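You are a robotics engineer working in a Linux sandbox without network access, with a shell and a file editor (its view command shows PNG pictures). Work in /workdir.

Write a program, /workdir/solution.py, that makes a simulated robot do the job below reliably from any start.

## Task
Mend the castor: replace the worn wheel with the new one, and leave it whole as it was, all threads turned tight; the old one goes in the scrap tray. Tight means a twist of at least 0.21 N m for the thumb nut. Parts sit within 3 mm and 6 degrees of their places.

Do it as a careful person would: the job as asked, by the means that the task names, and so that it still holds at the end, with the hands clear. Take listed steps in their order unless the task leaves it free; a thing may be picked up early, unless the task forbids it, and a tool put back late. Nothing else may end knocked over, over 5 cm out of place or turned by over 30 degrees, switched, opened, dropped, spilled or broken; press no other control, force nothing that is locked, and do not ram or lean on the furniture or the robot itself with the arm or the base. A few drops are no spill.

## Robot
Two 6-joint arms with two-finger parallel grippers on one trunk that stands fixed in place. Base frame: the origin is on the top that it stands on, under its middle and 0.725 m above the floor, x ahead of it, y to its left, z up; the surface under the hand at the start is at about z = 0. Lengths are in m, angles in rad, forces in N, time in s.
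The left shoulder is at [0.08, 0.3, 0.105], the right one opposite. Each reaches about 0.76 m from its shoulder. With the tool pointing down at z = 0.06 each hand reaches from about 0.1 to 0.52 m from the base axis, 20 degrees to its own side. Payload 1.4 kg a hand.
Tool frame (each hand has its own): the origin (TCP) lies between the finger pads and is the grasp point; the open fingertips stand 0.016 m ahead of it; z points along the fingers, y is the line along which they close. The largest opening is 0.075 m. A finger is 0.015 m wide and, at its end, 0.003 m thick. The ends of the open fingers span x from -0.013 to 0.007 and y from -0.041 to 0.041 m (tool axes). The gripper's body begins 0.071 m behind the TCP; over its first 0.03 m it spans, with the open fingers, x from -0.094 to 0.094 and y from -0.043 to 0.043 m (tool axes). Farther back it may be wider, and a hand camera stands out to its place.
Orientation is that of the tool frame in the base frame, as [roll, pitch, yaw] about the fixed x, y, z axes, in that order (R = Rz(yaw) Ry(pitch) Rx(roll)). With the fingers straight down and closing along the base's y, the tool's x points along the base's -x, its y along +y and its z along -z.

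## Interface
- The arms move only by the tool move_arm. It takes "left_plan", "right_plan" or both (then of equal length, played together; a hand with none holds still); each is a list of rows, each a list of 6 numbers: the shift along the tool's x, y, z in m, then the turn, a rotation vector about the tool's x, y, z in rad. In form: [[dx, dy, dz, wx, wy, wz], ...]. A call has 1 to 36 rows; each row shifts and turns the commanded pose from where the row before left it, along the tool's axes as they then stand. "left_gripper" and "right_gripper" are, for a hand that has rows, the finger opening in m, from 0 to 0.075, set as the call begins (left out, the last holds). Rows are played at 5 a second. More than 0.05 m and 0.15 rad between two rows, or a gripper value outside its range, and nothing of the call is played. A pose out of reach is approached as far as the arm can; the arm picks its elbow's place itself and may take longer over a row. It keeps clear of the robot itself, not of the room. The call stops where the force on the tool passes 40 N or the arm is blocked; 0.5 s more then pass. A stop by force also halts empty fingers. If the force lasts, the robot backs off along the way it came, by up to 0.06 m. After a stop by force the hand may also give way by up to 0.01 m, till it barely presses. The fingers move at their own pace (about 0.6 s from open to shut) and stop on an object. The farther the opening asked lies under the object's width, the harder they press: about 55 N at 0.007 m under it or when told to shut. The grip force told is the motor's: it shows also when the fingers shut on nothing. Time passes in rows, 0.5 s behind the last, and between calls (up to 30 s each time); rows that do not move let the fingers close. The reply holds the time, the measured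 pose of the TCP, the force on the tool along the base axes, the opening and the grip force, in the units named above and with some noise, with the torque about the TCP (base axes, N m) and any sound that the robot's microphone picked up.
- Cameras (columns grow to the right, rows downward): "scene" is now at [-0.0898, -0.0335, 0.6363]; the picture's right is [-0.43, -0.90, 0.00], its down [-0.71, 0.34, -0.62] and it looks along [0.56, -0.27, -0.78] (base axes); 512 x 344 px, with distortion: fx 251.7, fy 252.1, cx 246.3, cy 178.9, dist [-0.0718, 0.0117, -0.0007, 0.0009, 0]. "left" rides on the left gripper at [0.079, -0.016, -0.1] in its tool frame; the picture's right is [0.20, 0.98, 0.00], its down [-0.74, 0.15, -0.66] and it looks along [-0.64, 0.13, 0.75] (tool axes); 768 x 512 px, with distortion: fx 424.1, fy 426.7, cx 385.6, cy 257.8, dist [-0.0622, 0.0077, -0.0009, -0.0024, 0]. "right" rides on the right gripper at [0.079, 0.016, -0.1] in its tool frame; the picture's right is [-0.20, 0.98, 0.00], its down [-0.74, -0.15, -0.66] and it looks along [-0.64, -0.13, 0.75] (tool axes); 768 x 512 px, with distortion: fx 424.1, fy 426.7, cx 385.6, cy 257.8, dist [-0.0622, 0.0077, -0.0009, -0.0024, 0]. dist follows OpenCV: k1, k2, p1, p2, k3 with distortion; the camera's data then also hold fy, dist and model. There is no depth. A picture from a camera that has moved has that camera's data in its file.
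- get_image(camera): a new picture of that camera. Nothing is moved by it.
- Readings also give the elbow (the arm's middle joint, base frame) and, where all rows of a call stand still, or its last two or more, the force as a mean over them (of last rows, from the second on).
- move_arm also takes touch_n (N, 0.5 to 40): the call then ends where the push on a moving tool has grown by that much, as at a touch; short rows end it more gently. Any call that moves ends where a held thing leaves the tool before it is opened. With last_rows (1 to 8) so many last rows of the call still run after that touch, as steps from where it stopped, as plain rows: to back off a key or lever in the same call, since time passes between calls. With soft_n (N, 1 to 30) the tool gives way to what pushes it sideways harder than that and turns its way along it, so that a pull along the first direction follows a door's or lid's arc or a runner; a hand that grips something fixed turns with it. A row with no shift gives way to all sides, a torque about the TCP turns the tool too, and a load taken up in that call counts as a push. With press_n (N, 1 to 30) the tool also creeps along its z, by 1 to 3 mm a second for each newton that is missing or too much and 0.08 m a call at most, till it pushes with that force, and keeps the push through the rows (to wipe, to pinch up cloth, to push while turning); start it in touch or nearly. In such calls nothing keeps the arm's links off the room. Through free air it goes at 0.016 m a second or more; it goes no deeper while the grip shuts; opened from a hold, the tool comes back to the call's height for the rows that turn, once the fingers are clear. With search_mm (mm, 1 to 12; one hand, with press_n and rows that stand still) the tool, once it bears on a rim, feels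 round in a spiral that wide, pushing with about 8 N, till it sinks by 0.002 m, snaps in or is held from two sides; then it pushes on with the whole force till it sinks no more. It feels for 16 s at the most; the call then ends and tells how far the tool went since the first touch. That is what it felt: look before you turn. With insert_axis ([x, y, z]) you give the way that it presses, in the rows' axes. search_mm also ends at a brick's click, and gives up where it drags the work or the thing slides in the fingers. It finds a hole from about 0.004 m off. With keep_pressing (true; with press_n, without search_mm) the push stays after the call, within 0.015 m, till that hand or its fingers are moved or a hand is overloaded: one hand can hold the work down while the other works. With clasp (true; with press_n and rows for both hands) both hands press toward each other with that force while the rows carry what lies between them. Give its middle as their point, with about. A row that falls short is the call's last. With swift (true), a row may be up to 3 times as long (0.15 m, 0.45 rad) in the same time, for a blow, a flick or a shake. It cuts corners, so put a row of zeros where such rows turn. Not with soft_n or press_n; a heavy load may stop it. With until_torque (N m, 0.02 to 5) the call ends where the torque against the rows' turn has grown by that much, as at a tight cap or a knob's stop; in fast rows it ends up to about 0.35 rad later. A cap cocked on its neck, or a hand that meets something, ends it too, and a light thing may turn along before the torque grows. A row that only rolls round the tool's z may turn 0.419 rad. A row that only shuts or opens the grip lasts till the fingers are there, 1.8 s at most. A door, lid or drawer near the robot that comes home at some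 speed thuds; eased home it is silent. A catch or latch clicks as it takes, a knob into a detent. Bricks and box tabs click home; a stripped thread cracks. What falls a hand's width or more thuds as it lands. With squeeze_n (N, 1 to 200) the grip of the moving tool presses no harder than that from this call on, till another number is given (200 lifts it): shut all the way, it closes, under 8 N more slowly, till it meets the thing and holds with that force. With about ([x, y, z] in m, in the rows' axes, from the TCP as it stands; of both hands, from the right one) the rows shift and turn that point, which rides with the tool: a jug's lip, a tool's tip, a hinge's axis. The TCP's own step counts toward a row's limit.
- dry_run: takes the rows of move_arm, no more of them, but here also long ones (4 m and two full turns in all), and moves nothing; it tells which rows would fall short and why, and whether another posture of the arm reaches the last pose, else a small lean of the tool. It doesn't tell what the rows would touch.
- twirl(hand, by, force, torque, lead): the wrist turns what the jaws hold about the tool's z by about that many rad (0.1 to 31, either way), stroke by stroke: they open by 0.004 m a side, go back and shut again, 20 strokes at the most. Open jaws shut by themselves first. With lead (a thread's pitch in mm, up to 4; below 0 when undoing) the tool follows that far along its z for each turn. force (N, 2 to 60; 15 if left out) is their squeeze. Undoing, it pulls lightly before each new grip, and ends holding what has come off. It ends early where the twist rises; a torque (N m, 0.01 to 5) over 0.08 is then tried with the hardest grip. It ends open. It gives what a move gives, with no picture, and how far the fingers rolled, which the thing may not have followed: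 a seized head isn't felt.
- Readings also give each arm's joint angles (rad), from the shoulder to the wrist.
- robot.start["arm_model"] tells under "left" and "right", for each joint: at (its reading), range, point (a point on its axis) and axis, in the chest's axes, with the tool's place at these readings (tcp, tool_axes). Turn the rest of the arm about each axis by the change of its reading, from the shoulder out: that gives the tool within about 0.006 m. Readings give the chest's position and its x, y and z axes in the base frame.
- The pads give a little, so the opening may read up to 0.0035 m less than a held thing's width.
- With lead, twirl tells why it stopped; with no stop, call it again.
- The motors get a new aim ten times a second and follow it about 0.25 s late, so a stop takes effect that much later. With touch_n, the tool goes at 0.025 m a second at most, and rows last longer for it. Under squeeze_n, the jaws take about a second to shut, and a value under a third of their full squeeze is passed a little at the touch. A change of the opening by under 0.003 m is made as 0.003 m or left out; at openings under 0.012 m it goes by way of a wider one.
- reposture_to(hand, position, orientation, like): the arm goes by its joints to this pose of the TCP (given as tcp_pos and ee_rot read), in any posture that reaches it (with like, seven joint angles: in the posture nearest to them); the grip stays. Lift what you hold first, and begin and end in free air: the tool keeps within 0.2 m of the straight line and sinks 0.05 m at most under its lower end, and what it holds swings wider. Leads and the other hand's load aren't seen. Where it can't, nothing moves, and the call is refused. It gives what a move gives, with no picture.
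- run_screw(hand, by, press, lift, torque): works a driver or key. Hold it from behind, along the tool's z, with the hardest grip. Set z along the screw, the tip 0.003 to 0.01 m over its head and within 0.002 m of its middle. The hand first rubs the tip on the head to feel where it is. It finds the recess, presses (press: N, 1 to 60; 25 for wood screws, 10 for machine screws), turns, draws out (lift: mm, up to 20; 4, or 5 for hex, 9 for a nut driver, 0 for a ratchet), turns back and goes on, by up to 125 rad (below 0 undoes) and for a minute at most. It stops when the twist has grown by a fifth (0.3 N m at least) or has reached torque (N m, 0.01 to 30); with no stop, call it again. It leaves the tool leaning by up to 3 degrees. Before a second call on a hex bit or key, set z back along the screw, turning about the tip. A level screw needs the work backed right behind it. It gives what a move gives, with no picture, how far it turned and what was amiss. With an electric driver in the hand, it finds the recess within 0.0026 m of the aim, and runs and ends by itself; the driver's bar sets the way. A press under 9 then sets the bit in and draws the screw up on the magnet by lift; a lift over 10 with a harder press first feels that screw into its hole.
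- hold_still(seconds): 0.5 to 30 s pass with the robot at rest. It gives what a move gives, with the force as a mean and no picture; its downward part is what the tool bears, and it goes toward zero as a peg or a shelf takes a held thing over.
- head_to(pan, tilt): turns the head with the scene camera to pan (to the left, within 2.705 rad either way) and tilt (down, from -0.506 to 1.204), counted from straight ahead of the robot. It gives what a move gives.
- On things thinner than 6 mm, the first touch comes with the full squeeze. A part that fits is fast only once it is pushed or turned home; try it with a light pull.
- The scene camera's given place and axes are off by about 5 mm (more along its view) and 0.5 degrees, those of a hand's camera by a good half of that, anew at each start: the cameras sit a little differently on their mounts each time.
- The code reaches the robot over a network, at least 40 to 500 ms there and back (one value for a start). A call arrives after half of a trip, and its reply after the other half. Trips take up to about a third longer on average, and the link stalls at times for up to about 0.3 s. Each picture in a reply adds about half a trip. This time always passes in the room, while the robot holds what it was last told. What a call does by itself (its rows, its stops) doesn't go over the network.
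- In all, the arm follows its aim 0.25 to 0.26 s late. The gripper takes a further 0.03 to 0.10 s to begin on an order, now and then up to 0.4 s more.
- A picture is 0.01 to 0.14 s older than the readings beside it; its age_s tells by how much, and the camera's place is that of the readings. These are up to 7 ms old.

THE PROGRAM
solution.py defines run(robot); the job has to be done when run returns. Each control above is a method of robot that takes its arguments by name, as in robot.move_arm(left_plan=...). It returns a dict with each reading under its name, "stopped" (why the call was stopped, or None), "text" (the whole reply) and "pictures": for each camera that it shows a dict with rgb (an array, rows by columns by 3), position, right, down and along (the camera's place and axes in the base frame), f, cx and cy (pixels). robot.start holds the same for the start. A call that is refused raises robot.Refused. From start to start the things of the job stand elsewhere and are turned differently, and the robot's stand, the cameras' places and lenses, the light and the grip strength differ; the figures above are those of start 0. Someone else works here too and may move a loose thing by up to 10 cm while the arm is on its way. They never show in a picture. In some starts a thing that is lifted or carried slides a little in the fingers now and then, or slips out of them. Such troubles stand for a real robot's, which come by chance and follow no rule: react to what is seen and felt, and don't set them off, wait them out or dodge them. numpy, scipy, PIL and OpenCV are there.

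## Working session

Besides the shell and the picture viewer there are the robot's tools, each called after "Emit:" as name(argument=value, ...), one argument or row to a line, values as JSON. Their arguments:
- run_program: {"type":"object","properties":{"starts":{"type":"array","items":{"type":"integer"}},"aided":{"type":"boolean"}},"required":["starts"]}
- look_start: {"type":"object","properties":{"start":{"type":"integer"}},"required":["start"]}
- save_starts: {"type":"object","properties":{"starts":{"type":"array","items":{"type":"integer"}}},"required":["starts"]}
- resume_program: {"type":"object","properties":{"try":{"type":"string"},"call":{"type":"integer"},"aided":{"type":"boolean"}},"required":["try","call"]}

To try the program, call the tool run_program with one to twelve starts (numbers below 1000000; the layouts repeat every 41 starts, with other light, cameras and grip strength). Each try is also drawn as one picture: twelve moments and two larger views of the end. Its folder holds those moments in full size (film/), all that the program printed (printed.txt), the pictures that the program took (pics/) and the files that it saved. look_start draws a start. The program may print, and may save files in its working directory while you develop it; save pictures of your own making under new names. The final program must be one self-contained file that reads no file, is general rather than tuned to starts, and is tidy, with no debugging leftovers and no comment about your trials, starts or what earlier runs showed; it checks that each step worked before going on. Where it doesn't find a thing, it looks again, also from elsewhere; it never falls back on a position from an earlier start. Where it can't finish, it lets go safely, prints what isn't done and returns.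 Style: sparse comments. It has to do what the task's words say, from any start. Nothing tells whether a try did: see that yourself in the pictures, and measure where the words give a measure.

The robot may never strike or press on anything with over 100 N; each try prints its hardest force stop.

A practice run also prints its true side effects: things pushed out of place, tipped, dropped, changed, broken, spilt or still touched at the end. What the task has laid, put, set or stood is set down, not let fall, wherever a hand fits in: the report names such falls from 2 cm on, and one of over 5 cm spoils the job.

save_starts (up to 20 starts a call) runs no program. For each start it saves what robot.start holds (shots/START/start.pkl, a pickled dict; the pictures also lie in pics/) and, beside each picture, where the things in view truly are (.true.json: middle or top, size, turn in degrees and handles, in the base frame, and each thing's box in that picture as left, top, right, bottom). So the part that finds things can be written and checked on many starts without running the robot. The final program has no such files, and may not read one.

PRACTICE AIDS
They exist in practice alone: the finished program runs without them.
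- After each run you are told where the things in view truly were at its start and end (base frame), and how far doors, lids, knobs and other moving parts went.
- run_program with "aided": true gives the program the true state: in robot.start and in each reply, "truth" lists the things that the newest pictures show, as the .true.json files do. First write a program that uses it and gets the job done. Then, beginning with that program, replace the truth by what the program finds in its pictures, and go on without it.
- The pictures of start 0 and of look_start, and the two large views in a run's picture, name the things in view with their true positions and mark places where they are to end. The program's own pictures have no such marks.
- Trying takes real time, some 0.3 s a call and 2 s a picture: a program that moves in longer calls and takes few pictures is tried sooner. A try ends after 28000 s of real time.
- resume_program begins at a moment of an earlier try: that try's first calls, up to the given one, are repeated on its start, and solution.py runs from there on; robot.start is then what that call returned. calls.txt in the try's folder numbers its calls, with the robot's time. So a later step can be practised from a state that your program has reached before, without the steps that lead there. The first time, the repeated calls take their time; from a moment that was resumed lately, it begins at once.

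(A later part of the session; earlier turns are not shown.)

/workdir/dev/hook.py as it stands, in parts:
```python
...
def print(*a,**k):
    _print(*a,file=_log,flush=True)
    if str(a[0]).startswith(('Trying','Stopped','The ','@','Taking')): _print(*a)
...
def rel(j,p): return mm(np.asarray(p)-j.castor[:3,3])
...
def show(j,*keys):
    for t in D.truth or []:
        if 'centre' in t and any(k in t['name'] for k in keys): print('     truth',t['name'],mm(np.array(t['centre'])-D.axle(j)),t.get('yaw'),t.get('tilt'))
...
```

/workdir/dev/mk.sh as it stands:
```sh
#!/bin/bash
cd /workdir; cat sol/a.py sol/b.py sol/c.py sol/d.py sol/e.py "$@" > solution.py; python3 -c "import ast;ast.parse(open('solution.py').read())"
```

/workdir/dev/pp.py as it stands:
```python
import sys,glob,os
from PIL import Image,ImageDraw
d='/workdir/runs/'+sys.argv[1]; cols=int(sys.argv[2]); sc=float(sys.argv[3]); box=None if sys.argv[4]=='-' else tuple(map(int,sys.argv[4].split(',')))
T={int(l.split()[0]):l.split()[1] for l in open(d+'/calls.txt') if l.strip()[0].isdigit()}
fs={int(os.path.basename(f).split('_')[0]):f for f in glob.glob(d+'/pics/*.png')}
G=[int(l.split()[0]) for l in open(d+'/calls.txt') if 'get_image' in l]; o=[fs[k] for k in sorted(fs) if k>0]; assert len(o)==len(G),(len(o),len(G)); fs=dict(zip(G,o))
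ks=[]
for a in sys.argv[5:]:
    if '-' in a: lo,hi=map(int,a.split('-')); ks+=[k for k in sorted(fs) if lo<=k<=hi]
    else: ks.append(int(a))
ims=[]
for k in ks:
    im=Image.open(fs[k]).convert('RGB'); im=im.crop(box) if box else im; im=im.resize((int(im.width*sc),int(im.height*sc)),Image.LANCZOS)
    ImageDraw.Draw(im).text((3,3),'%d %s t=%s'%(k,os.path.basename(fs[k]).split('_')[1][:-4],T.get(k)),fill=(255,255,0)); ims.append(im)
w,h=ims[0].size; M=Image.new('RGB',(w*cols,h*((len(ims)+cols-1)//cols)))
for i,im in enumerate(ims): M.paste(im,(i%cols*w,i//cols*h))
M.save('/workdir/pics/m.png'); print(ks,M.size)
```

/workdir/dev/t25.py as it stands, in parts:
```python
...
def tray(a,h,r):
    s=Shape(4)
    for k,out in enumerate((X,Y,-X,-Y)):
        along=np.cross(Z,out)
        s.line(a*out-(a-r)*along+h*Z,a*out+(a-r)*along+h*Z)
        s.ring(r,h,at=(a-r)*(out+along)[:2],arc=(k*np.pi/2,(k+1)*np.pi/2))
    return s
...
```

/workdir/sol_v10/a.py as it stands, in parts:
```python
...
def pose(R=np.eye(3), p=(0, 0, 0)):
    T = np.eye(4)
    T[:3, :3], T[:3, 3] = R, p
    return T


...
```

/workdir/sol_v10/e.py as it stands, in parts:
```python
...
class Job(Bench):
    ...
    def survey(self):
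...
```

View /workdir/pics/m1.png

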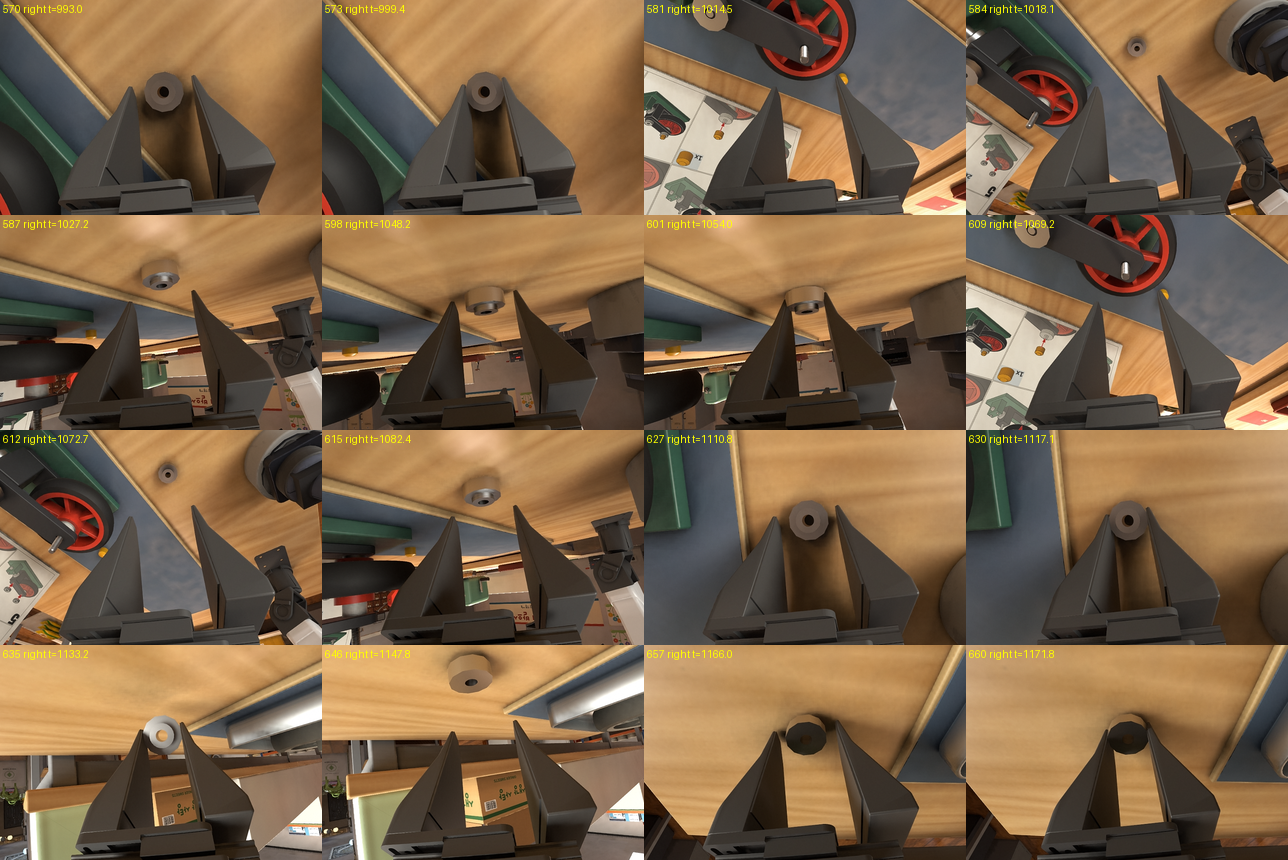

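View /workdir/pics/m2.png

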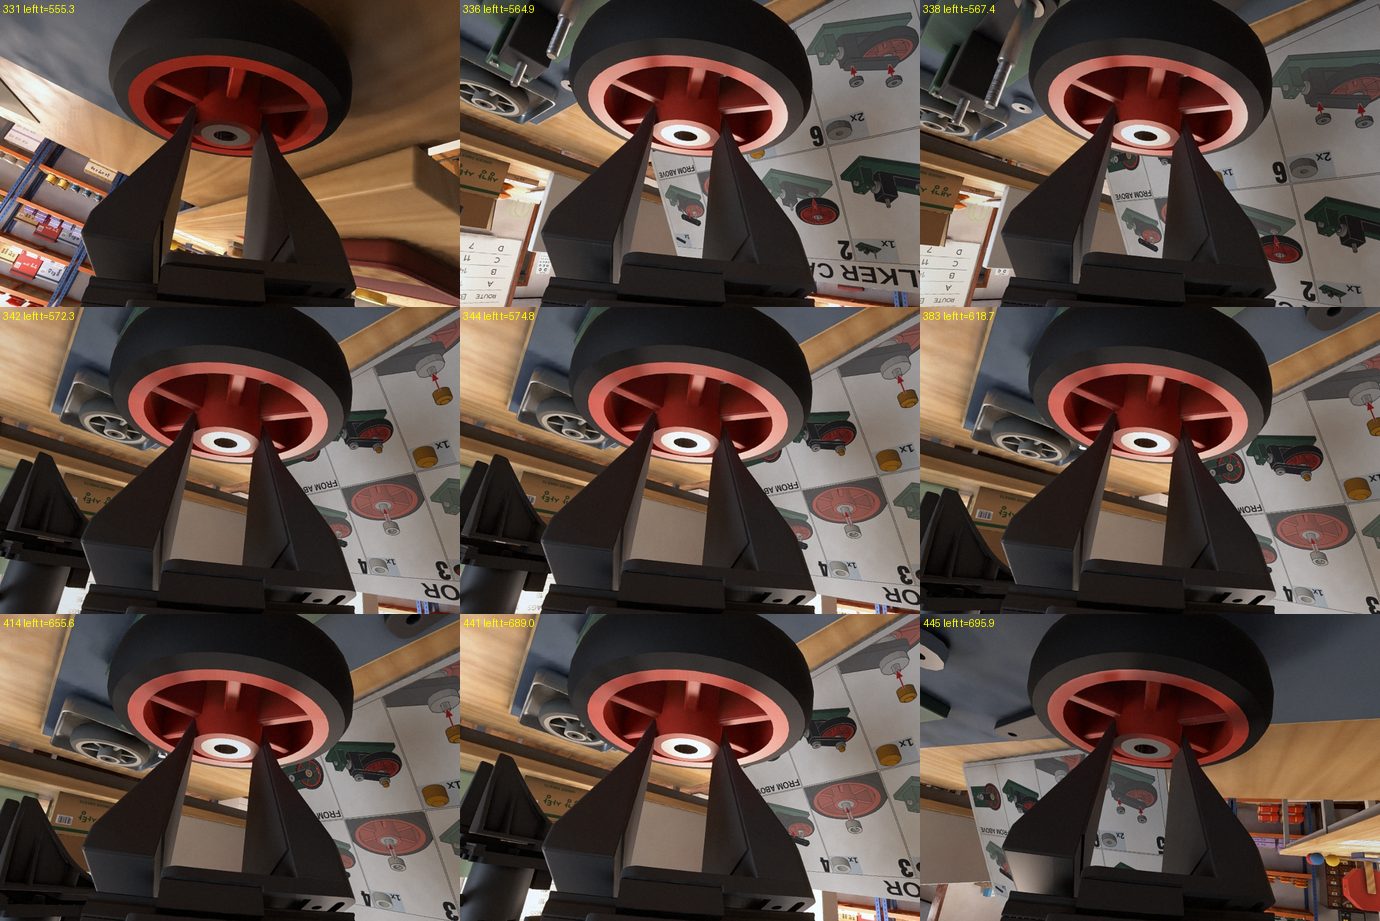

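Emit:
run_program(
  starts=[237,238,239,240,241,242,243,244,245,246,247,248],
)

```text
start 237: the program ran to its end; ended at 1147 s after 735 calls; force stops 0; side effects: none; picture: runs/067_start237/film.png
truly, at the start (base frame, m): new wheel middle [0.306, 0.042, 0.031], turned 152.0 degrees; side plate middle [0.3, -0.159, 0.099], turned -90.0 degrees; thumb nut middle [0.3, -0.203, 0.111], turned -90.0 degrees; thumb nut middle [0.3, -0.115, 0.111], turned -90.0 degrees; yellow axle cap middle [0.3, -0.115, 0.126], turned -90.0 degrees; worn wheel middle [0.3, -0.115, 0.059], turned -90.0 degrees; castor fork in its holder middle [0.3, -0.178, 0.068], turned -90.0 degrees; scrap tray middle [0.31, -0.45, 0.023], turned -90.0 degrees; castor leaflet middle [0.575, -0.152, 0.133], turned -91.0 degrees; repair board middle [0.32, -0.115, 0.005], turned -90.0 degrees; yut throwing stick middle [0.43, 0.582, 0.046], turned -90.0 degrees; game tray middle [0.43, 0.63, 0.05], turned -180.0 degrees; new year envelope middle [0.65, 0.65, 0.036], its own corners [[0.597, 0.564, 0.035], [0.687, 0.556, 0.035], [0.703, 0.736, 0.035], [0.613, 0.744, 0.035]], 100% lying open
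truly, at the end (base frame, m): new wheel middle [0.3, -0.115, 0.059], turned 135.0 degrees; side plate middle [0.299, -0.16, 0.099], turned -90.0 degrees; thumb nut middle [0.3, -0.203, 0.111], turned 37.0 degrees; thumb nut middle [0.3, -0.115, 0.111], turned -107.0 degrees; yellow axle cap middle [0.3, -0.115, 0.126], turned -108.0 degrees; worn wheel middle [0.306, -0.447, 0.035], turned -156.0 degrees; scrap tray top [0.31, -0.45, 0.013], turned -90.0 degrees; scrap tray middle [0.31, -0.45, 0.023], turned -90.0 degrees; castor fork in its holder middle [0.3, -0.178, 0.068], turned -90.0 degrees; repair board middle [0.32, -0.115, 0.005], turned -90.0 degrees; game tray middle [0.43, 0.63, 0.05], turned -180.0 degrees; yut throwing stick middle [0.43, 0.646, 0.046], turned -90.0 degrees; castor leaflet middle [0.575, -0.152, 0.133], turned -91.0 degrees; yut throwing stick middle [0.43, 0.678, 0.046], turned -90.0 degrees
truly, parts that move: ginger sweet carton back flap turns from 0 (shut) to 108 (open) degrees: 106 at the start, 106 to 106 on the way, 106 at the end
The castor has its new wheel, and the worn one is in the scrap tray.

start 238: the program ran to its end; ended at 1174 s after 752 calls; force stops 0; side effects: none; picture: runs/067_start238/film.png
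truly, at the start (base frame, m): new wheel middle [0.278, 0.415, 0.031], turned 10.0 degrees; side plate middle [0.3, 0.041, 0.099], turned -90.0 degrees; thumb nut middle [0.3, -0.003, 0.111], turned -90.0 degrees; thumb nut middle [0.3, 0.085, 0.111], turned -90.0 degrees; yellow axle cap middle [0.3, 0.085, 0.126], turned -90.0 degrees; worn wheel middle [0.3, 0.085, 0.059], turned -90.0 degrees; scrap tray top [0.31, -0.25, 0.013], turned -90.0 degrees; scrap tray middle [0.31, -0.25, 0.023], turned -90.0 degrees; castor leaflet middle [0.57, 0.128, 0.133], turned -85.0 degrees; repair board middle [0.32, 0.085, 0.005], turned -90.0 degrees; castor fork in its holder middle [0.3, 0.022, 0.068], turned -90.0 degrees; ginger sweet carton middle [0.365, -0.68, 0.125], turned 0.0 degrees; mackerel tin middle [0.67, -0.65, 0.115], turned -10.0 degrees
truly, at the end (base frame, m): new wheel middle [0.299, 0.086, 0.059], turned -61.0 degrees; side plate middle [0.299, 0.042, 0.099], turned -90.0 degrees; thumb nut middle [0.3, -0.002, 0.111], turned 44.0 degrees; thumb nut middle [0.3, 0.086, 0.111], turned 6.0 degrees; yellow axle cap middle [0.3, 0.086, 0.126], turned -93.0 degrees; worn wheel middle [0.31, -0.252, 0.035], turned -136.0 degrees; scrap tray top [0.31, -0.25, 0.013], turned -90.0 degrees; scrap tray middle [0.31, -0.25, 0.023], turned -90.0 degrees; ginger sweet carton back flap middle [0.365, -0.545, 0.215], turned to 106.0 degrees (shut 0.0, open 108.0); repair board middle [0.32, 0.085, 0.005], turned -90.0 degrees; ginger sweet carton left flap middle [0.274, -0.68, 0.216], turned to 100.0 degrees (shut 0.0, open 108.0); ginger sweet bag middle [0.364, -0.682, 0.132], turned 0.0 degrees; ginger sweet carton middle [0.365, -0.68, 0.125], turned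 0.0 degrees; castor fork in its holder middle [0.3, 0.023, 0.068], turned -90.0 degrees; castor leaflet middle [0.57, 0.128, 0.133], turned -85.0 degrees
truly, parts that move: ginger sweet carton back flap turns from 0 (shut) to 108 (open) degrees: 106 at the start, 106 to 106 on the way, 106 at the end; ginger sweet carton right flap turns from 0 (shut) to 108 (open) degrees: 98 at the start, 98 to 98 on the way, 98 at the end; ginger sweet carton left flap turns from 0 (shut) to 108 (open) degrees: 100 at the start, 100 to 100 on the way, 100 at the end
The castor has its new wheel, and the worn one is in the scrap tray.

start 239: the program ran to its end; ended at 1065 s after 715 calls; force stops 0; side effects: none; picture: runs/067_start239/film.png
truly, at the start (base frame, m): new wheel middle [0.252, 0.369, 0.031], turned -132.0 degrees; side plate middle [0.25, -0.109, 0.099], turned -90.0 degrees; thumb nut middle [0.25, -0.153, 0.111], turned -90.0 degrees; thumb nut middle [0.25, -0.065, 0.111], turned -90.0 degrees; yellow axle cap middle [0.25, -0.065, 0.126], turned -90.0 degrees; worn wheel middle [0.25, -0.065, 0.059], turned -90.0 degrees; scrap tray top [0.26, -0.4, 0.013], turned -90.0 degrees; scrap tray middle [0.26, -0.4, 0.023], turned -90.0 degrees; castor fork in its holder middle [0.25, -0.128, 0.068], turned -90.0 degrees; castor leaflet middle [0.531, -0.096, 0.133], turned -86.0 degrees; repair board middle [0.27, -0.065, 0.005], turned -90.0 degrees; yut throwing stick middle [0.38, 0.632, 0.046], turned -90.0 degrees; yut throwing stick middle [0.38, 0.664, 0.046], turned -90.0 degrees; game tray middle [0.38, 0.68, 0.05], turned -180.0 degrees; yut throwing stick middle [0.38, 0.696, 0.046], turned -90.0 degrees; ginger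 sweet carton back flap middle [0.315, -0.695, 0.215], turned to 106.0 degrees (shut 0.0, open 108.0)
truly, at the end (base frame, m): new wheel middle [0.25, -0.065, 0.059], turned 84.0 degrees; side plate middle [0.25, -0.109, 0.099], turned -90.0 degrees; thumb nut middle [0.25, -0.154, 0.111], turned 41.0 degrees; thumb nut middle [0.25, -0.066, 0.111], turned 37.0 degrees; yellow axle cap middle [0.25, -0.066, 0.126], turned -93.0 degrees; worn wheel middle [0.259, -0.401, 0.035], turned -172.0 degrees; scrap tray top [0.26, -0.4, 0.013], turned -90.0 degrees; scrap tray middle [0.26, -0.4, 0.023], turned -90.0 degrees; castor fork in its holder middle [0.25, -0.128, 0.068], turned -90.0 degrees; repair board middle [0.27, -0.065, 0.005], turned -90.0 degrees; yut throwing stick middle [0.38, 0.632, 0.046], turned -90.0 degrees; ginger sweet carton back flap middle [0.315, -0.695, 0.215], turned to 106.0 degrees (shut 0.0, open 108.0); yut throwing stick middle [0.38, 0.664, 0.046], turned -90.0 degrees; game tray middle [0.38, 0.68, 0.05], turned -180.0 degrees; castor leaflet middle [0.531, -0.096, 0.133], turned -86.0 degrees; yut throwing stick middle [0.38, 0.696, 0.046], turned -90.0 degrees
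truly, parts that move: ginger sweet carton back flap turns from 0 (shut) to 108 (open) degrees: 106 at the start, 106 to 106 on the way, 106 at the end
The castor has its new wheel, and the worn one is in the scrap tray.

start 240: the program ran to its end; ended at 1231 s after 716 calls; force stops 0; side effects: none; picture: runs/067_start240/film.png
truly, at the start (base frame, m): new wheel middle [0.213, 0.166, 0.031], turned 103.0 degrees; side plate middle [0.3, -0.159, 0.099], turned -90.0 degrees; thumb nut middle [0.3, -0.203, 0.111], turned -90.0 degrees; thumb nut middle [0.3, -0.115, 0.111], turned -90.0 degrees; yellow axle cap middle [0.3, -0.115, 0.126], turned -90.0 degrees; worn wheel middle [0.3, -0.115, 0.059], turned -90.0 degrees; castor fork in its holder middle [0.3, -0.178, 0.068], turned -90.0 degrees; scrap tray middle [0.31, -0.45, 0.023], turned -90.0 degrees; castor leaflet middle [0.586, -0.161, 0.133], turned -90.0 degrees; repair board middle [0.32, -0.115, 0.005], turned -90.0 degrees; yut throwing stick middle [0.43, 0.582, 0.046], turned -90.0 degrees; yut throwing stick middle [0.43, 0.614, 0.046], turned -90.0 degrees; game tray middle [0.43, 0.63, 0.05], turned -180.0 degrees; new year envelope middle [0.65, 0.65, 0.036], its own corners [[0.597, 0.564, 0.035], [0.687, 0.556, 0.035], [0.703, 0.736, 0.035], [0.613, 0.744, 0.035]], 100% lying open
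truly, at the end (base frame, m): new wheel middle [0.3, -0.115, 0.059], turned 69.0 degrees; side plate middle [0.3, -0.159, 0.099], turned -90.0 degrees; thumb nut middle [0.3, -0.203, 0.111], turned 39.0 degrees; thumb nut middle [0.3, -0.115, 0.111], turned 40.0 degrees; yellow axle cap middle [0.3, -0.115, 0.126], turned -87.0 degrees; worn wheel middle [0.308, -0.45, 0.035], turned -155.0 degrees; scrap tray top [0.31, -0.45, 0.013], turned -90.0 degrees; scrap tray middle [0.31, -0.45, 0.023], turned -90.0 degrees; castor fork in its holder middle [0.3, -0.178, 0.068], turned -90.0 degrees; repair board middle [0.32, -0.115, 0.005], turned -90.0 degrees; game tray middle [0.43, 0.63, 0.05], turned -180.0 degrees; yut throwing stick middle [0.43, 0.646, 0.046], turned -90.0 degrees; yut throwing stick middle [0.43, 0.678, 0.046], turned -90.0 degrees; castor leaflet middle [0.586, -0.161, 0.133], turned -90.0 degrees
truly, parts that move: ginger sweet carton back flap turns from 0 (shut) to 108 (open) degrees: 106 at the start, 106 to 106 on the way, 106 at the end
The castor has its new wheel, and the worn one is in the scrap tray.

start 241: the program ran to its end; ended at 1402 s after 979 calls; force stops 0; side effects: none; picture: runs/067_start241/film.png
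truly, at the start (base frame, m): new wheel middle [0.24, 0.433, 0.031], turned 135.0 degrees; side plate middle [0.3, -0.059, 0.099], turned -90.0 degrees; thumb nut middle [0.3, -0.103, 0.111], turned -90.0 degrees; thumb nut middle [0.3, -0.015, 0.111], turned -90.0 degrees; yellow axle cap middle [0.3, -0.015, 0.126], turned -90.0 degrees; worn wheel middle [0.3, -0.015, 0.059], turned -90.0 degrees; scrap tray top [0.31, -0.35, 0.013], turned -90.0 degrees; scrap tray middle [0.31, -0.35, 0.023], turned -90.0 degrees; castor fork in its holder middle [0.3, -0.078, 0.068], turned -90.0 degrees; castor leaflet middle [0.567, -0.107, 0.133], turned -89.0 degrees; repair board middle [0.32, -0.015, 0.005], turned -90.0 degrees; ginger sweet carton back flap middle [0.365, -0.645, 0.215], turned to 106.0 degrees (shut 0.0, open 108.0); yut throwing stick middle [0.43, 0.682, 0.046], turned -90.0 degrees; yut throwing stick middle [0.43, 0.714, 0.046], turned -90.0 degrees; game tray middle [0.43, 0.73, 0.05], turned -180.0 degrees
truly, at the end (base frame, m): new wheel middle [0.301, -0.016, 0.059], turned 51.0 degrees; side plate middle [0.3, -0.06, 0.099], turned -90.0 degrees; thumb nut middle [0.301, -0.105, 0.111], turned 22.0 degrees; thumb nut middle [0.301, -0.017, 0.111], turned -35.0 degrees; yellow axle cap middle [0.301, -0.017, 0.126], turned -119.0 degrees; worn wheel middle [0.31, -0.349, 0.035], turned -151.0 degrees; scrap tray top [0.31, -0.351, 0.013], turned -90.0 degrees; scrap tray middle [0.31, -0.351, 0.023], turned -90.0 degrees; castor fork in its holder middle [0.301, -0.079, 0.068], turned -90.0 degrees; ginger sweet carton back flap middle [0.365, -0.645, 0.215], turned to 106.0 degrees (shut 0.0, open 108.0); repair board middle [0.32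, -0.016, 0.005], turned -90.0 degrees; yut throwing stick middle [0.43, 0.682, 0.046], turned -90.0 degrees; castor leaflet middle [0.567, -0.107, 0.133], turned -89.0 degrees; ginger sweet carton left flap middle [0.274, -0.78, 0.216], turned to 100.0 degrees (shut 0.0, open 108.0); yut throwing stick middle [0.43, 0.714, 0.046], turned -90.0 degrees
truly, parts that move: ginger sweet carton back flap turns from 0 (shut) to 108 (open) degrees: 106 at the start, 106 to 106 on the way, 106 at the end; ginger sweet carton left flap turns from 0 (shut) to 108 (open) degrees: 100 at the start, 100 to 100 on the way, 100 at the end
Trying again: the axle nut does not go on.
The castor has its new wheel, and the worn one is in the scrap tray.

start 242: the program ran to its end; ended at 1137 s after 783 calls; force stops 0; side effects: none; picture: runs/067_start242/film.png
truly, at the start (base frame, m): new wheel middle [0.253, 0.375, 0.031], turned -107.0 degrees; side plate middle [0.3, -0.009, 0.099], turned -90.0 degrees; thumb nut middle [0.3, -0.053, 0.111], turned -90.0 degrees; thumb nut middle [0.3, 0.035, 0.111], turned -90.0 degrees; yellow axle cap middle [0.3, 0.035, 0.126], turned -90.0 degrees; worn wheel middle [0.3, 0.035, 0.059], turned -90.0 degrees; scrap tray top [0.31, -0.3, 0.013], turned -90.0 degrees; scrap tray middle [0.31, -0.3, 0.023], turned -90.0 degrees; castor fork in its holder middle [0.3, -0.028, 0.068], turned -90.0 degrees; repair board middle [0.32, 0.035, 0.005], turned -90.0 degrees; castor leaflet middle [0.622, -0.005, 0.133], turned -92.0 degrees; ginger sweet carton middle [0.365, -0.73, 0.125], turned 0.0 degrees; yut throwing stick middle [0.43, 0.732, 0.046], turned -90.0 degrees
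truly, at the end (base frame, m): new wheel middle [0.3, 0.035, 0.059], turned 122.0 degrees; side plate middle [0.3, -0.009, 0.099], turned -90.0 degrees; thumb nut middle [0.3, -0.053, 0.111], turned 47.0 degrees; thumb nut middle [0.3, 0.035, 0.111], turned 42.0 degrees; yellow axle cap middle [0.3, 0.035, 0.126], turned -88.0 degrees; worn wheel middle [0.314, -0.302, 0.035], turned -145.0 degrees; scrap tray top [0.31, -0.3, 0.013], turned -90.0 degrees; scrap tray middle [0.31, -0.3, 0.023], turned -90.0 degrees; ginger sweet carton back flap middle [0.365, -0.595, 0.215], turned to 106.0 degrees (shut 0.0, open 108.0); castor fork in its holder middle [0.3, -0.028, 0.068], turned -90.0 degrees; repair board middle [0.32, 0.035, 0.005], turned -90.0 degrees; ginger sweet carton left flap middle [0.274, -0.73, 0.216], turned to 100.0 degrees (shut 0.0, open 108.0); ginger sweet bag middle [0.364, -0.732, 0.132], turned 0.0 degrees; ginger sweet carton middle [0.365, -0.73, 0.125], turned 0.0 degrees
truly, parts that move: ginger sweet carton back flap turns from 0 (shut) to 108 (open) degrees: 106 at the start, 106 to 106 on the way, 106 at the end; ginger sweet carton left flap turns from 0 (shut) to 108 (open) degrees: 100 at the start, 100 to 100 on the way, 100 at the end
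Trying again: the rear nut slipped out of the fingers.
The castor has its new wheel, and the worn one is in the scrap tray.

start 243: the program ran to its end; ended at 1267 s after 745 calls; force stops 0; side effects: none; picture: runs/067_start243/film.png
truly, at the start (base frame, m): new wheel middle [0.204, 0.343, 0.031], turned -175.0 degrees; side plate middle [0.25, -0.109, 0.099], turned -90.0 degrees; thumb nut middle [0.25, -0.153, 0.111], turned -90.0 degrees; thumb nut middle [0.25, -0.065, 0.111], turned -90.0 degrees; yellow axle cap middle [0.25, -0.065, 0.126], turned -90.0 degrees; worn wheel middle [0.25, -0.065, 0.059], turned -90.0 degrees; scrap tray top [0.26, -0.4, 0.013], turned -90.0 degrees; castor leaflet middle [0.505, -0.166, 0.133], turned -90.0 degrees; scrap tray middle [0.26, -0.4, 0.023], turned -90.0 degrees; castor fork in its holder middle [0.25, -0.128, 0.068], turned -90.0 degrees; repair board middle [0.27, -0.065, 0.005], turned -90.0 degrees; yut throwing stick middle [0.38, 0.632, 0.046], turned -90.0 degrees; yut throwing stick middle [0.38, 0.664, 0.046], turned -90.0 degrees; game tray middle [0.38, 0.68, 0.05], turned -180.0 degrees; yut throwing stick middle [0.38, 0.696, 0.046], turned -90.0 degrees; yut throwing stick middle [0.38, 0.728, 0.046], turned -90.0 degrees
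truly, at the end (base frame, m): new wheel middle [0.25, -0.065, 0.059], turned 178.0 degrees; white spacer middle [0.25, -0.066, 0.087], turned -65.0 degrees; side plate middle [0.249, -0.11, 0.099], turned -90.0 degrees; thumb nut middle [0.25, -0.154, 0.111], turned 22.0 degrees; thumb nut middle [0.25, -0.066, 0.111], turned 9.0 degrees; yellow axle cap middle [0.25, -0.066, 0.126], turned -91.0 degrees; worn wheel middle [0.258, -0.399, 0.035], turned -164.0 degrees; scrap tray top [0.26, -0.4, 0.013], turned -90.0 degrees; scrap tray middle [0.26, -0.4, 0.023], turned -90.0 degrees; castor fork in its holder middle [0.25, -0.128, 0.068], turned -90.0 degrees; repair board middle [0.27, -0.065, 0.005], turned -90.0 degrees; ginger sweet carton back flap middle [0.315, -0.695, 0.215], turned to 106.0 degrees (shut 0.0, open 108.0); castor leaflet middle [0.505, -0.166, 0.133], turned -90.0 degrees; yut throwing stick middle [0.38, 0.632, 0.046], turned -90.0 degrees; yut throwing stick middle [0.38, 0.664, 0.046], turned -90.0 degrees; game tray middle [0.38, 0.68, 0.05], turned -180.0 degrees
truly, parts that move: ginger sweet carton back flap turns from 0 (shut) to 108 (open) degrees: 106 at the start, 106 to 106 on the way, 106 at the end
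The castor has its new wheel, and the worn one is in the scrap tray.

start 244: the program ran to its end; ended at 1171 s after 824 calls; force stops 0; side effects: none; picture: runs/067_start244/film.png
truly, at the start (base frame, m): new wheel middle [0.275, 0.076, 0.031], turned 160.0 degrees; side plate middle [0.3, -0.159, 0.099], turned -90.0 degrees; thumb nut middle [0.3, -0.203, 0.111], turned -90.0 degrees; thumb nut middle [0.3, -0.115, 0.111], turned -90.0 degrees; yellow axle cap middle [0.3, -0.115, 0.126], turned -90.0 degrees; worn wheel middle [0.3, -0.115, 0.059], turned -90.0 degrees; castor fork in its holder middle [0.3, -0.178, 0.068], turned -90.0 degrees; scrap tray middle [0.31, -0.45, 0.023], turned -90.0 degrees; repair board middle [0.32, -0.115, 0.005], turned -90.0 degrees; yut throwing stick middle [0.43, 0.582, 0.046], turned -90.0 degrees; castor leaflet middle [0.591, -0.048, 0.133], turned -92.0 degrees; yut throwing stick middle [0.43, 0.614, 0.046], turned -90.0 degrees; game tray middle [0.43, 0.63, 0.05], turned -180.0 degrees; yut throwing stick middle [0.43, 0.646, 0.046], turned -90.0 degrees; new year envelope middle [0.65, 0.65, 0.036], its own corners [[0.597, 0.564, 0.035], [0.687, 0.556, 0.035], [0.703, 0.736, 0.035], [0.613, 0.744, 0.035]], 100% lying open
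truly, at the end (base frame, m): new wheel middle [0.3, -0.116, 0.059], turned 138.0 degrees; side plate middle [0.299, -0.16, 0.099], turned -90.0 degrees; thumb nut middle [0.299, -0.204, 0.111], turned 23.0 degrees; thumb nut middle [0.299, -0.116, 0.111], turned -112.0 degrees; yellow axle cap middle [0.299, -0.116, 0.126], turned -85.0 degrees; worn wheel middle [0.306, -0.446, 0.035], turned -153.0 degrees; scrap tray top [0.31, -0.45, 0.013], turned -90.0 degrees; scrap tray middle [0.31, -0.45, 0.023], turned -90.0 degrees; castor fork in its holder middle [0.299, -0.178, 0.068], turned -90.0 degrees; repair board middle [0.32, -0.115, 0.005], turned -90.0 degrees; yut throwing stick middle [0.43, 0.614, 0.046], turned -90.0 degrees; game tray middle [0.43, 0.63, 0.05], turned -180.0 degrees; yut throwing stick middle [0.43, 0.646, 0.046], turned -90.0 degrees; yut throwing stick middle [0.43, 0.678, 0.046], turned -90.0 degrees
truly, parts that move: ginger sweet carton back flap turns from 0 (shut) to 108 (open) degrees: 106 at the start, 106 to 106 on the way, 106 at the end; ginger sweet carton left flap turns from 0 (shut) to 108 (open) degrees: 100 at the start, 100 to 100 on the way, 100 at the end
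The castor has its new wheel, and the worn one is in the scrap tray.

start 245: the program ran to its end; ended at 1163 s after 779 calls; force stops 0; side effects: none; picture: runs/067_start245/film.png
truly, at the start (base frame, m): new wheel middle [0.271, 0.515, 0.031], turned 74.0 degrees; side plate middle [0.3, 0.041, 0.099], turned -90.0 degrees; thumb nut middle [0.3, -0.003, 0.111], turned -90.0 degrees; thumb nut middle [0.3, 0.085, 0.111], turned -90.0 degrees; yellow axle cap middle [0.3, 0.085, 0.126], turned -90.0 degrees; worn wheel middle [0.3, 0.085, 0.059], turned -90.0 degrees; scrap tray top [0.31, -0.25, 0.013], turned -90.0 degrees; scrap tray middle [0.31, -0.25, 0.023], turned -90.0 degrees; repair board middle [0.32, 0.085, 0.005], turned -90.0 degrees; castor leaflet middle [0.609, 0.09, 0.133], turned -85.0 degrees; castor fork in its holder middle [0.3, 0.022, 0.068], turned -90.0 degrees; mackerel tin middle [0.67, -0.65, 0.115], turned -10.0 degrees
truly, at the end (base frame, m): new wheel middle [0.3, 0.085, 0.059], turned -15.0 degrees; side plate middle [0.299, 0.042, 0.099], turned -90.0 degrees; thumb nut middle [0.3, -0.003, 0.111], turned 40.0 degrees; thumb nut middle [0.3, 0.085, 0.111], turned -98.0 degrees; yellow axle cap middle [0.3, 0.085, 0.126], turned -61.0 degrees; worn wheel middle [0.309, -0.252, 0.035], turned -137.0 degrees; scrap tray top [0.31, -0.25, 0.013], turned -90.0 degrees; scrap tray middle [0.31, -0.25, 0.023], turned -90.0 degrees; ginger sweet carton back flap middle [0.365, -0.545, 0.215], turned to 106.0 degrees (shut 0.0, open 108.0); repair board middle [0.32, 0.085, 0.005], turned -90.0 degrees; ginger sweet carton left flap middle [0.274, -0.68, 0.216], turned to 100.0 degrees (shut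 0.0, open 108.0); ginger sweet bag middle [0.364, -0.682, 0.132], turned 0.0 degrees; ginger sweet carton middle [0.365, -0.68, 0.125], turned 0.0 degrees; castor fork in its holder middle [0.3, 0.023, 0.068], turned -90.0 degrees; ginger sweet carton right flap middle [0.454, -0.68, 0.216], turned to 98.0 degrees (shut 0.0, open 108.0)
truly, parts that move: ginger sweet carton back flap turns from 0 (shut) to 108 (open) degrees: 106 at the start, 106 to 106 on the way, 106 at the end; ginger sweet carton right flap turns from 0 (shut) to 108 (open) degrees: 98 at the start, 98 to 98 on the way, 98 at the end; ginger sweet carton left flap turns from 0 (shut) to 108 (open) degrees: 100 at the start, 100 to 100 on the way, 100 at the end
Trying again: the side plate slipped out of the fingers.
The castor has its new wheel, and the worn one is in the scrap tray.

start 246: the program ran to its end; ended at 1129 s after 745 calls; force stops 0; side effects: none; picture: runs/067_start246/film.png
truly, at the start (base frame, m): new wheel middle [0.308, 0.042, 0.031], turned 170.0 degrees; side plate middle [0.3, -0.159, 0.099], turned -90.0 degrees; thumb nut middle [0.3, -0.203, 0.111], turned -90.0 degrees; thumb nut middle [0.3, -0.115, 0.111], turned -90.0 degrees; yellow axle cap middle [0.3, -0.115, 0.126], turned -90.0 degrees; worn wheel middle [0.3, -0.115, 0.059], turned -90.0 degrees; castor fork in its holder middle [0.3, -0.178, 0.068], turned -90.0 degrees; scrap tray middle [0.31, -0.45, 0.023], turned -90.0 degrees; repair board middle [0.32, -0.115, 0.005], turned -90.0 degrees; castor leaflet middle [0.572, -0.118, 0.133], turned -93.0 degrees; yut throwing stick middle [0.43, 0.582, 0.046], turned -90.0 degrees; yut throwing stick middle [0.43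, 0.614, 0.046], turned -90.0 degrees; game tray middle [0.43, 0.63, 0.05], turned -180.0 degrees; new year envelope middle [0.65, 0.65, 0.036], its own corners [[0.597, 0.564, 0.035], [0.687, 0.556, 0.035], [0.703, 0.736, 0.035], [0.613, 0.744, 0.035]], 100% lying open
truly, at the end (base frame, m): new wheel middle [0.3, -0.115, 0.059], turned 153.0 degrees; side plate middle [0.3, -0.159, 0.099], turned -89.0 degrees; thumb nut middle [0.3, -0.203, 0.111], turned 9.0 degrees; thumb nut middle [0.3, -0.115, 0.111], turned 28.0 degrees; yellow axle cap middle [0.3, -0.115, 0.126], turned -117.0 degrees; worn wheel middle [0.32, 0.247, 0.031], turned -39.0 degrees; scrap tray top [0.31, -0.451, 0.013], turned -90.0 degrees; scrap tray middle [0.31, -0.451, 0.023], turned -90.0 degrees; castor fork in its holder middle [0.3, -0.178, 0.068], turned -90.0 degrees; repair board middle [0.32, -0.115, 0.005], turned -90.0 degrees; yut throwing stick middle [0.43, 0.582, 0.046], turned -90.0 degrees; yut throwing stick middle [0.43, 0.614, 0.046], turned -90.0 degrees; game tray middle [0.43, 0.63, 0.05], turned -180.0 degrees; yut throwing stick middle [0.43, 0.646, 0.046], turned -90.0 degrees; yut throwing stick middle [0.43, 0.678, 0.046], turned -90.0 degrees; ginger sweet carton back flap middle [0.365, -0.745, 0.215], turned to 106.0 degrees (shut 0.0, open 108.0)
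truly, parts that move: ginger sweet carton back flap turns from 0 (shut) to 108 (open) degrees: 106 at the start, 106 to 106 on the way, 106 at the end; ginger sweet carton right flap turns from 0 (shut) to 108 (open) degrees: 98 at the start, 98 to 98 on the way, 98 at the end
Trying again: the cap slipped out of the fingers.
Trying again: the side plate came down on something.
Trying again: the side plate came down on something.
Trying again: the side plate came down on something.
The castor has its new wheel, and the worn one is in the scrap tray.

start 247: the program ran to its end; ended at 1382 s after 891 calls; force stops 0; side effects: none; picture: runs/067_start247/film.png
truly, at the start (base frame, m): new wheel middle [0.235, 0.388, 0.031], turned -81.0 degrees; side plate middle [0.25, -0.009, 0.099], turned -90.0 degrees; thumb nut middle [0.25, -0.053, 0.111], turned -90.0 degrees; thumb nut middle [0.25, 0.035, 0.111], turned -90.0 degrees; yellow axle cap middle [0.25, 0.035, 0.126], turned -90.0 degrees; worn wheel middle [0.25, 0.035, 0.059], turned -90.0 degrees; scrap tray top [0.26, -0.3, 0.013], turned -90.0 degrees; scrap tray middle [0.26, -0.3, 0.023], turned -90.0 degrees; castor leaflet middle [0.546, 0.115, 0.133], turned -91.0 degrees; castor fork in its holder middle [0.25, -0.028, 0.068], turned -90.0 degrees; repair board middle [0.27, 0.035, 0.005], turned -90.0 degrees; yut throwing stick middle [0.38, 0.732, 0.046], turned -90.0 degrees
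truly, at the end (base frame, m): new wheel middle [0.25, 0.036, 0.059], turned 141.0 degrees; side plate middle [0.25, -0.008, 0.099], turned -90.0 degrees; thumb nut middle [0.25, -0.053, 0.111], turned -126.0 degrees; thumb nut middle [0.25, 0.035, 0.111], turned 23.0 degrees; yellow axle cap middle [0.25, 0.035, 0.126], turned -62.0 degrees; worn wheel middle [0.265, -0.298, 0.035], turned -150.0 degrees; scrap tray top [0.26, -0.3, 0.013], turned -90.0 degrees; scrap tray middle [0.26, -0.3, 0.023], turned -90.0 degrees; ginger sweet carton back flap middle [0.315, -0.595, 0.215], turned to 106.0 degrees (shut 0.0, open 108.0); castor fork in its holder middle [0.25, -0.027, 0.068], turned -90.0 degrees; repair board middle [0.27, 0.035, 0.005], turned -90.0 degrees; ginger sweet bag middle [0.314, -0.732, 0.132], turned 0.0 degrees; ginger sweet carton middle [0.315, -0.73, 0.125], turned 0.0 degrees; castor leaflet middle [0.546, 0.115, 0.133], turned -91.0 degrees
truly, parts that move: ginger sweet carton back flap turns from 0 (shut) to 108 (open) degrees: 106 at the start, 106 to 106 on the way, 106 at the end; ginger sweet carton left flap turns from 0 (shut) to 108 (open) degrees: 100 at the start, 100 to 100 on the way, 100 at the end; ginger sweet carton right flap turns from 0 (shut) to 108 (open) degrees: 98 at the start, 98 to 98 on the way, 98 at the end
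The castor has its new wheel, and the worn one is in the scrap tray.

start 248: the program ran to its end; ended at 1125 s after 728 calls; force stops 0; side effects: none; picture: runs/067_start248/film.png
truly, at the start (base frame, m): new wheel middle [0.262, 0.04, 0.031], turned 178.0 degrees; side plate middle [0.3, -0.159, 0.099], turned -90.0 degrees; thumb nut middle [0.3, -0.203, 0.111], turned -90.0 degrees; thumb nut middle [0.3, -0.115, 0.111], turned -90.0 degrees; yellow axle cap middle [0.3, -0.115, 0.126], turned -90.0 degrees; worn wheel middle [0.3, -0.115, 0.059], turned -90.0 degrees; castor fork in its holder middle [0.3, -0.178, 0.068], turned -90.0 degrees; scrap tray middle [0.31, -0.45, 0.023], turned -90.0 degrees; repair board middle [0.32, -0.115, 0.005], turned -90.0 degrees; yut throwing stick middle [0.43, 0.582, 0.046], turned -90.0 degrees; yut throwing stick middle [0.43, 0.614, 0.046], turned -90.0 degrees; castor leaflet middle [0.563, 0.008, 0.133], turned -92.0 degrees; game tray middle [0.43, 0.63, 0.05], turned -180.0 degrees; yut throwing stick middle [0.43, 0.646, 0.046], turned -90.0 degrees; yut throwing stick middle [0.43, 0.678, 0.046], turned -90.0 degrees; new year envelope middle [0.65, 0.65, 0.036], its own corners [[0.597, 0.564, 0.035], [0.687, 0.556, 0.035], [0.703, 0.736, 0.035], [0.613, 0.744, 0.035]], 100% lying open
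truly, at the end (base frame, m): new wheel middle [0.299, -0.115, 0.059], turned 155.0 degrees; white spacer middle [0.3, -0.115, 0.087], turned -66.0 degrees; side plate middle [0.299, -0.16, 0.099], turned -90.0 degrees; thumb nut middle [0.3, -0.203, 0.111], turned 23.0 degrees; thumb nut middle [0.3, -0.115, 0.111], turned 37.0 degrees; yellow axle cap middle [0.3, -0.115, 0.126], turned -120.0 degrees; worn wheel middle [0.308, -0.449, 0.035], turned -156.0 degrees; scrap tray top [0.31, -0.45, 0.013], turned -90.0 degrees; scrap tray middle [0.31, -0.45, 0.023], turned -90.0 degrees; castor fork in its holder middle [0.3, -0.178, 0.068], turned -90.0 degrees; repair board middle [0.32, -0.115, 0.005], turned -90.0 degrees; yut throwing stick middle [0.43, 0.614, 0.046], turned -90.0 degrees; game tray middle [0.43, 0.63, 0.05], turned -180.0 degrees; yut throwing stick middle [0.43, 0.646, 0.046], turned -90.0 degrees; yut throwing stick middle [0.43, 0.678, 0.046], turned -90.0 degrees; ginger sweet carton back flap middle [0.365, -0.745, 0.215], turned to 106.0 degrees (shut 0.0, open 108.0)
truly, parts that move: ginger sweet carton back flap turns from 0 (shut) to 108 (open) degrees: 106 at the start, 106 to 106 on the way, 106 at the end
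The castor has its new wheel, and the worn one is in the scrap tray.
```

View /workdir/runs/067_start246/film.png

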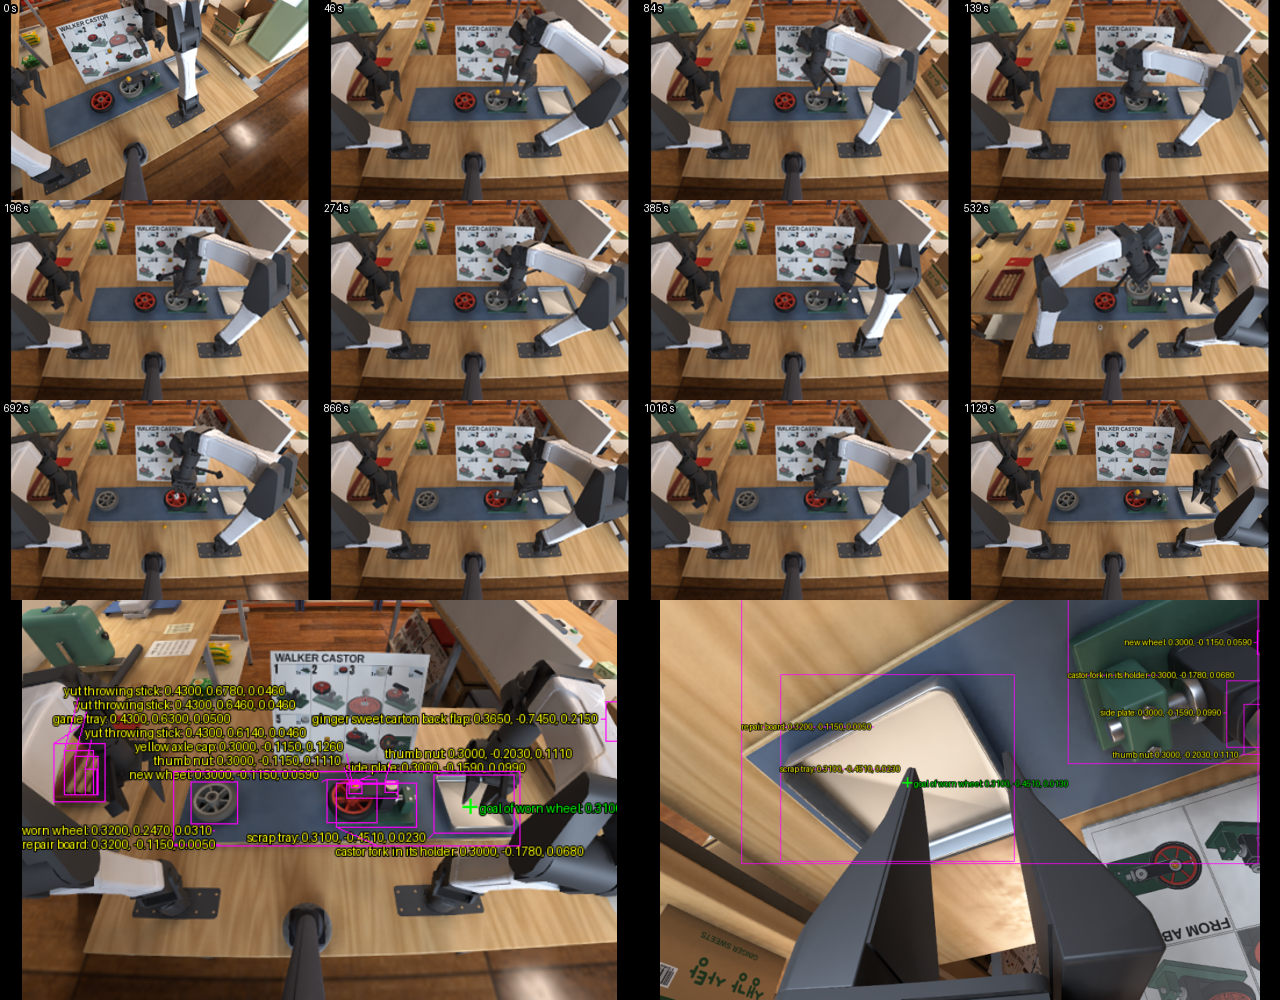

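```bash
cd /workdir; grep get_image runs/067_start246/calls.txt | awk '{printf "%s:%s ",$1,$2}' | cut -c1-900; echo; python3 dev/pp.py 067_start246 3 0.55 - 8-45
```

```text
8:9.7 11:23.8 14:27.8 17:32.3 20:35.1 25:43.0 28:46.5 31:50.8 36:59.6 39:65.1 42:69.2 47:76.8 49:78.7 52:82.0 57:89.4 67:100.3 70:103.0 73:106.8 76:109.7 129:219.6 132:222.3 137:227.0 142:234.8 154:245.7 158:251.3 161:253.9 214:363.7 217:366.4 221:370.4 226:377.4 238:388.3 242:394.9 245:397.4 249:401.4 254:411.6 265:420.9 269:427.5 275:432.2 279:439.3 286:445.1 290:455.6 299:464.6 303:472.9 306:475.4 311:480.5 316:490.3 328:501.0 334:511.0 337:518.3 339:520.4 344:524.7 349:537.3 371:556.6 377:567.2 380:570.9 383:574.3 386:578.9 391:585.2 393:587.1 397:591.2 402:595.4 426:619.2 430:625.9 432:628.5 434:631.0 437:636.0 442:643.0 447:647.0 468:665.4 472:672.2 474:674.7 477:677.8 480:682.7 485:689.6 490:694.0 507:710.0 511:715.1 514:719.2 518:723.6 521:728.5 526:734.6 531:738.5 539:746.8 541:748.0 544:750.7 597:888.1 601:893.0 603:896.4 606:900.1 609:905.0 614:911.9 620:916.5 637:931.6 639:93

[8, 11, 14, 17, 20, 25, 28, 31, 36, 39, 42] (843, 756)
```

View /workdir/pics/m.png

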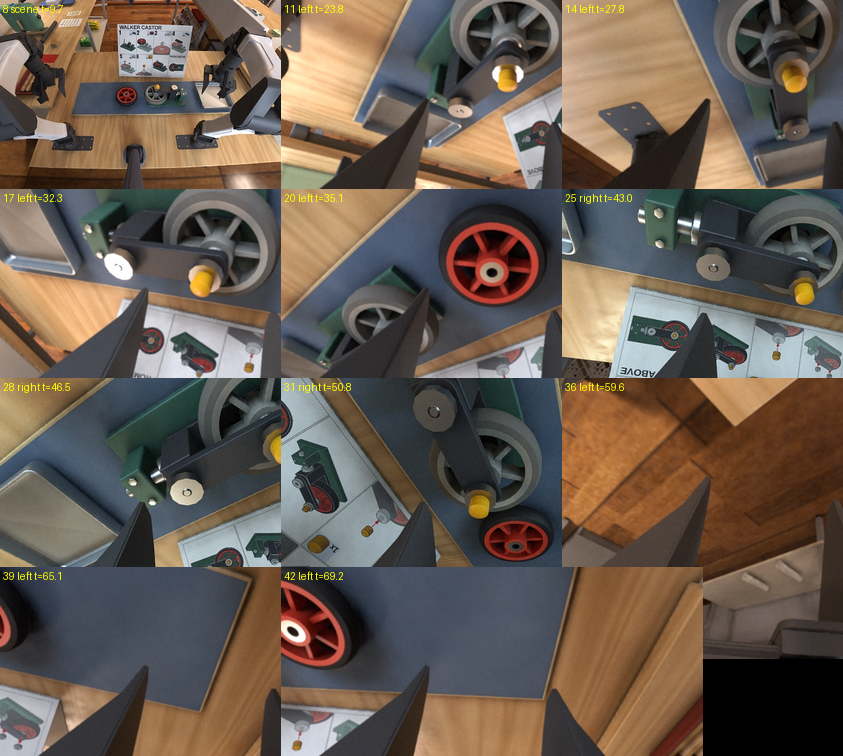

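```bash
cd /workdir && grep -h "scrap tray" runs/0[456]*/log.txt | grep -E "loc|search" | awk '{k=$1; if($4=="NOT") r="NF"; else {split($4,a,"/"); r=sprintf("%.2f",int(a[1]*20)/20)}; c[k" "r]++} END{for(x in c) print x,c[x]}' | sort; grep -h "scrap tray" runs/0[456]*/log.txt | grep -E "loc|search" | grep -v NOT | sed 's/.*tray //' | awk -F'[][]' '{split($2,p," "); if (p[2]>-325||p[2]<-345||p[1]>20||p[1]<0) print}' | head -20; ls shots | wc -l; cat runs/067_start246/pics/009_scene.json | head -c 600; ls runs/067_start246/pics | head -30 | tr '\n' ' '
```

```text
loc 0.65 1
loc 0.70 2
loc 0.75 4
loc 0.80 11
loc 0.85 53
loc 0.90 89
loc 0.95 12
search 0.65 5
search 0.70 10
search 0.75 15
search 0.80 12
search 0.85 14
search 0.90 4
0.70/104 at [ -20.9 -332.7    8.6] ax [0. 0. 1.] hd 90.3
0.74/111 at [ -19.  -316.7    8.6] ax [0. 0. 1.] hd 90.1
0.68/100 at [ -20.  -335.2    8.6] ax [0. 0. 1.] hd 90.8
0.81/122 at [ -22.3 -315.7    8.6] ax [0. 0. 1.] hd 89.6
0.76/115 at [ -22.4 -316.3    8.6] ax [0. 0. 1.] hd 90.0
47
{"position": [-0.0884, -0.0001, 0.6288], "right": [-0.0007, -1.0, 0.0], "down": [-0.8413, 0.0006, -0.5405], "along": [0.5405, -0.0004, -0.8413], "f": 232.0, "cx": 246.3, "cy": 178.9, "fy": 232.3, "dist": [-0.0718, 0.0117, -0.0007, 0.0009, 0], "model": "radial", "age_s": 0.11}000_left.json 000_left.png 000_right.json 000_right.png 000_scene.json 000_scene.png 009_scene.json 009_scene.png 013_left.json 013_left.png 016_left.json 016_left.png 020_left.json 020_left.png 023_left.json 023_left.png 029_right.json 029_right.png 033_right.json 033_right.png 037_right.json 037_right.png 043_left.json 043_left.png 047_left.json 047_left.png 050_left.json 050_left.png 056_right.json 056_right.png 
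```

```bash
cd /workdir && cat > dev/e23.py <<'EOF'

def run(robot):
    j=Job(robot)
    try: j.survey()
    except Trouble as t: print('@ FAILED',t)
    print('@ tray',rel(j,j.tray.pose[:3,3]),'new',rel(j,j.new.pose[:3,3]),'t',j.now['clock']); show(j,'new wheel')
EOF
dev/mk.sh dev/hook.py dev/e23.py
```

```text
(no output)
```

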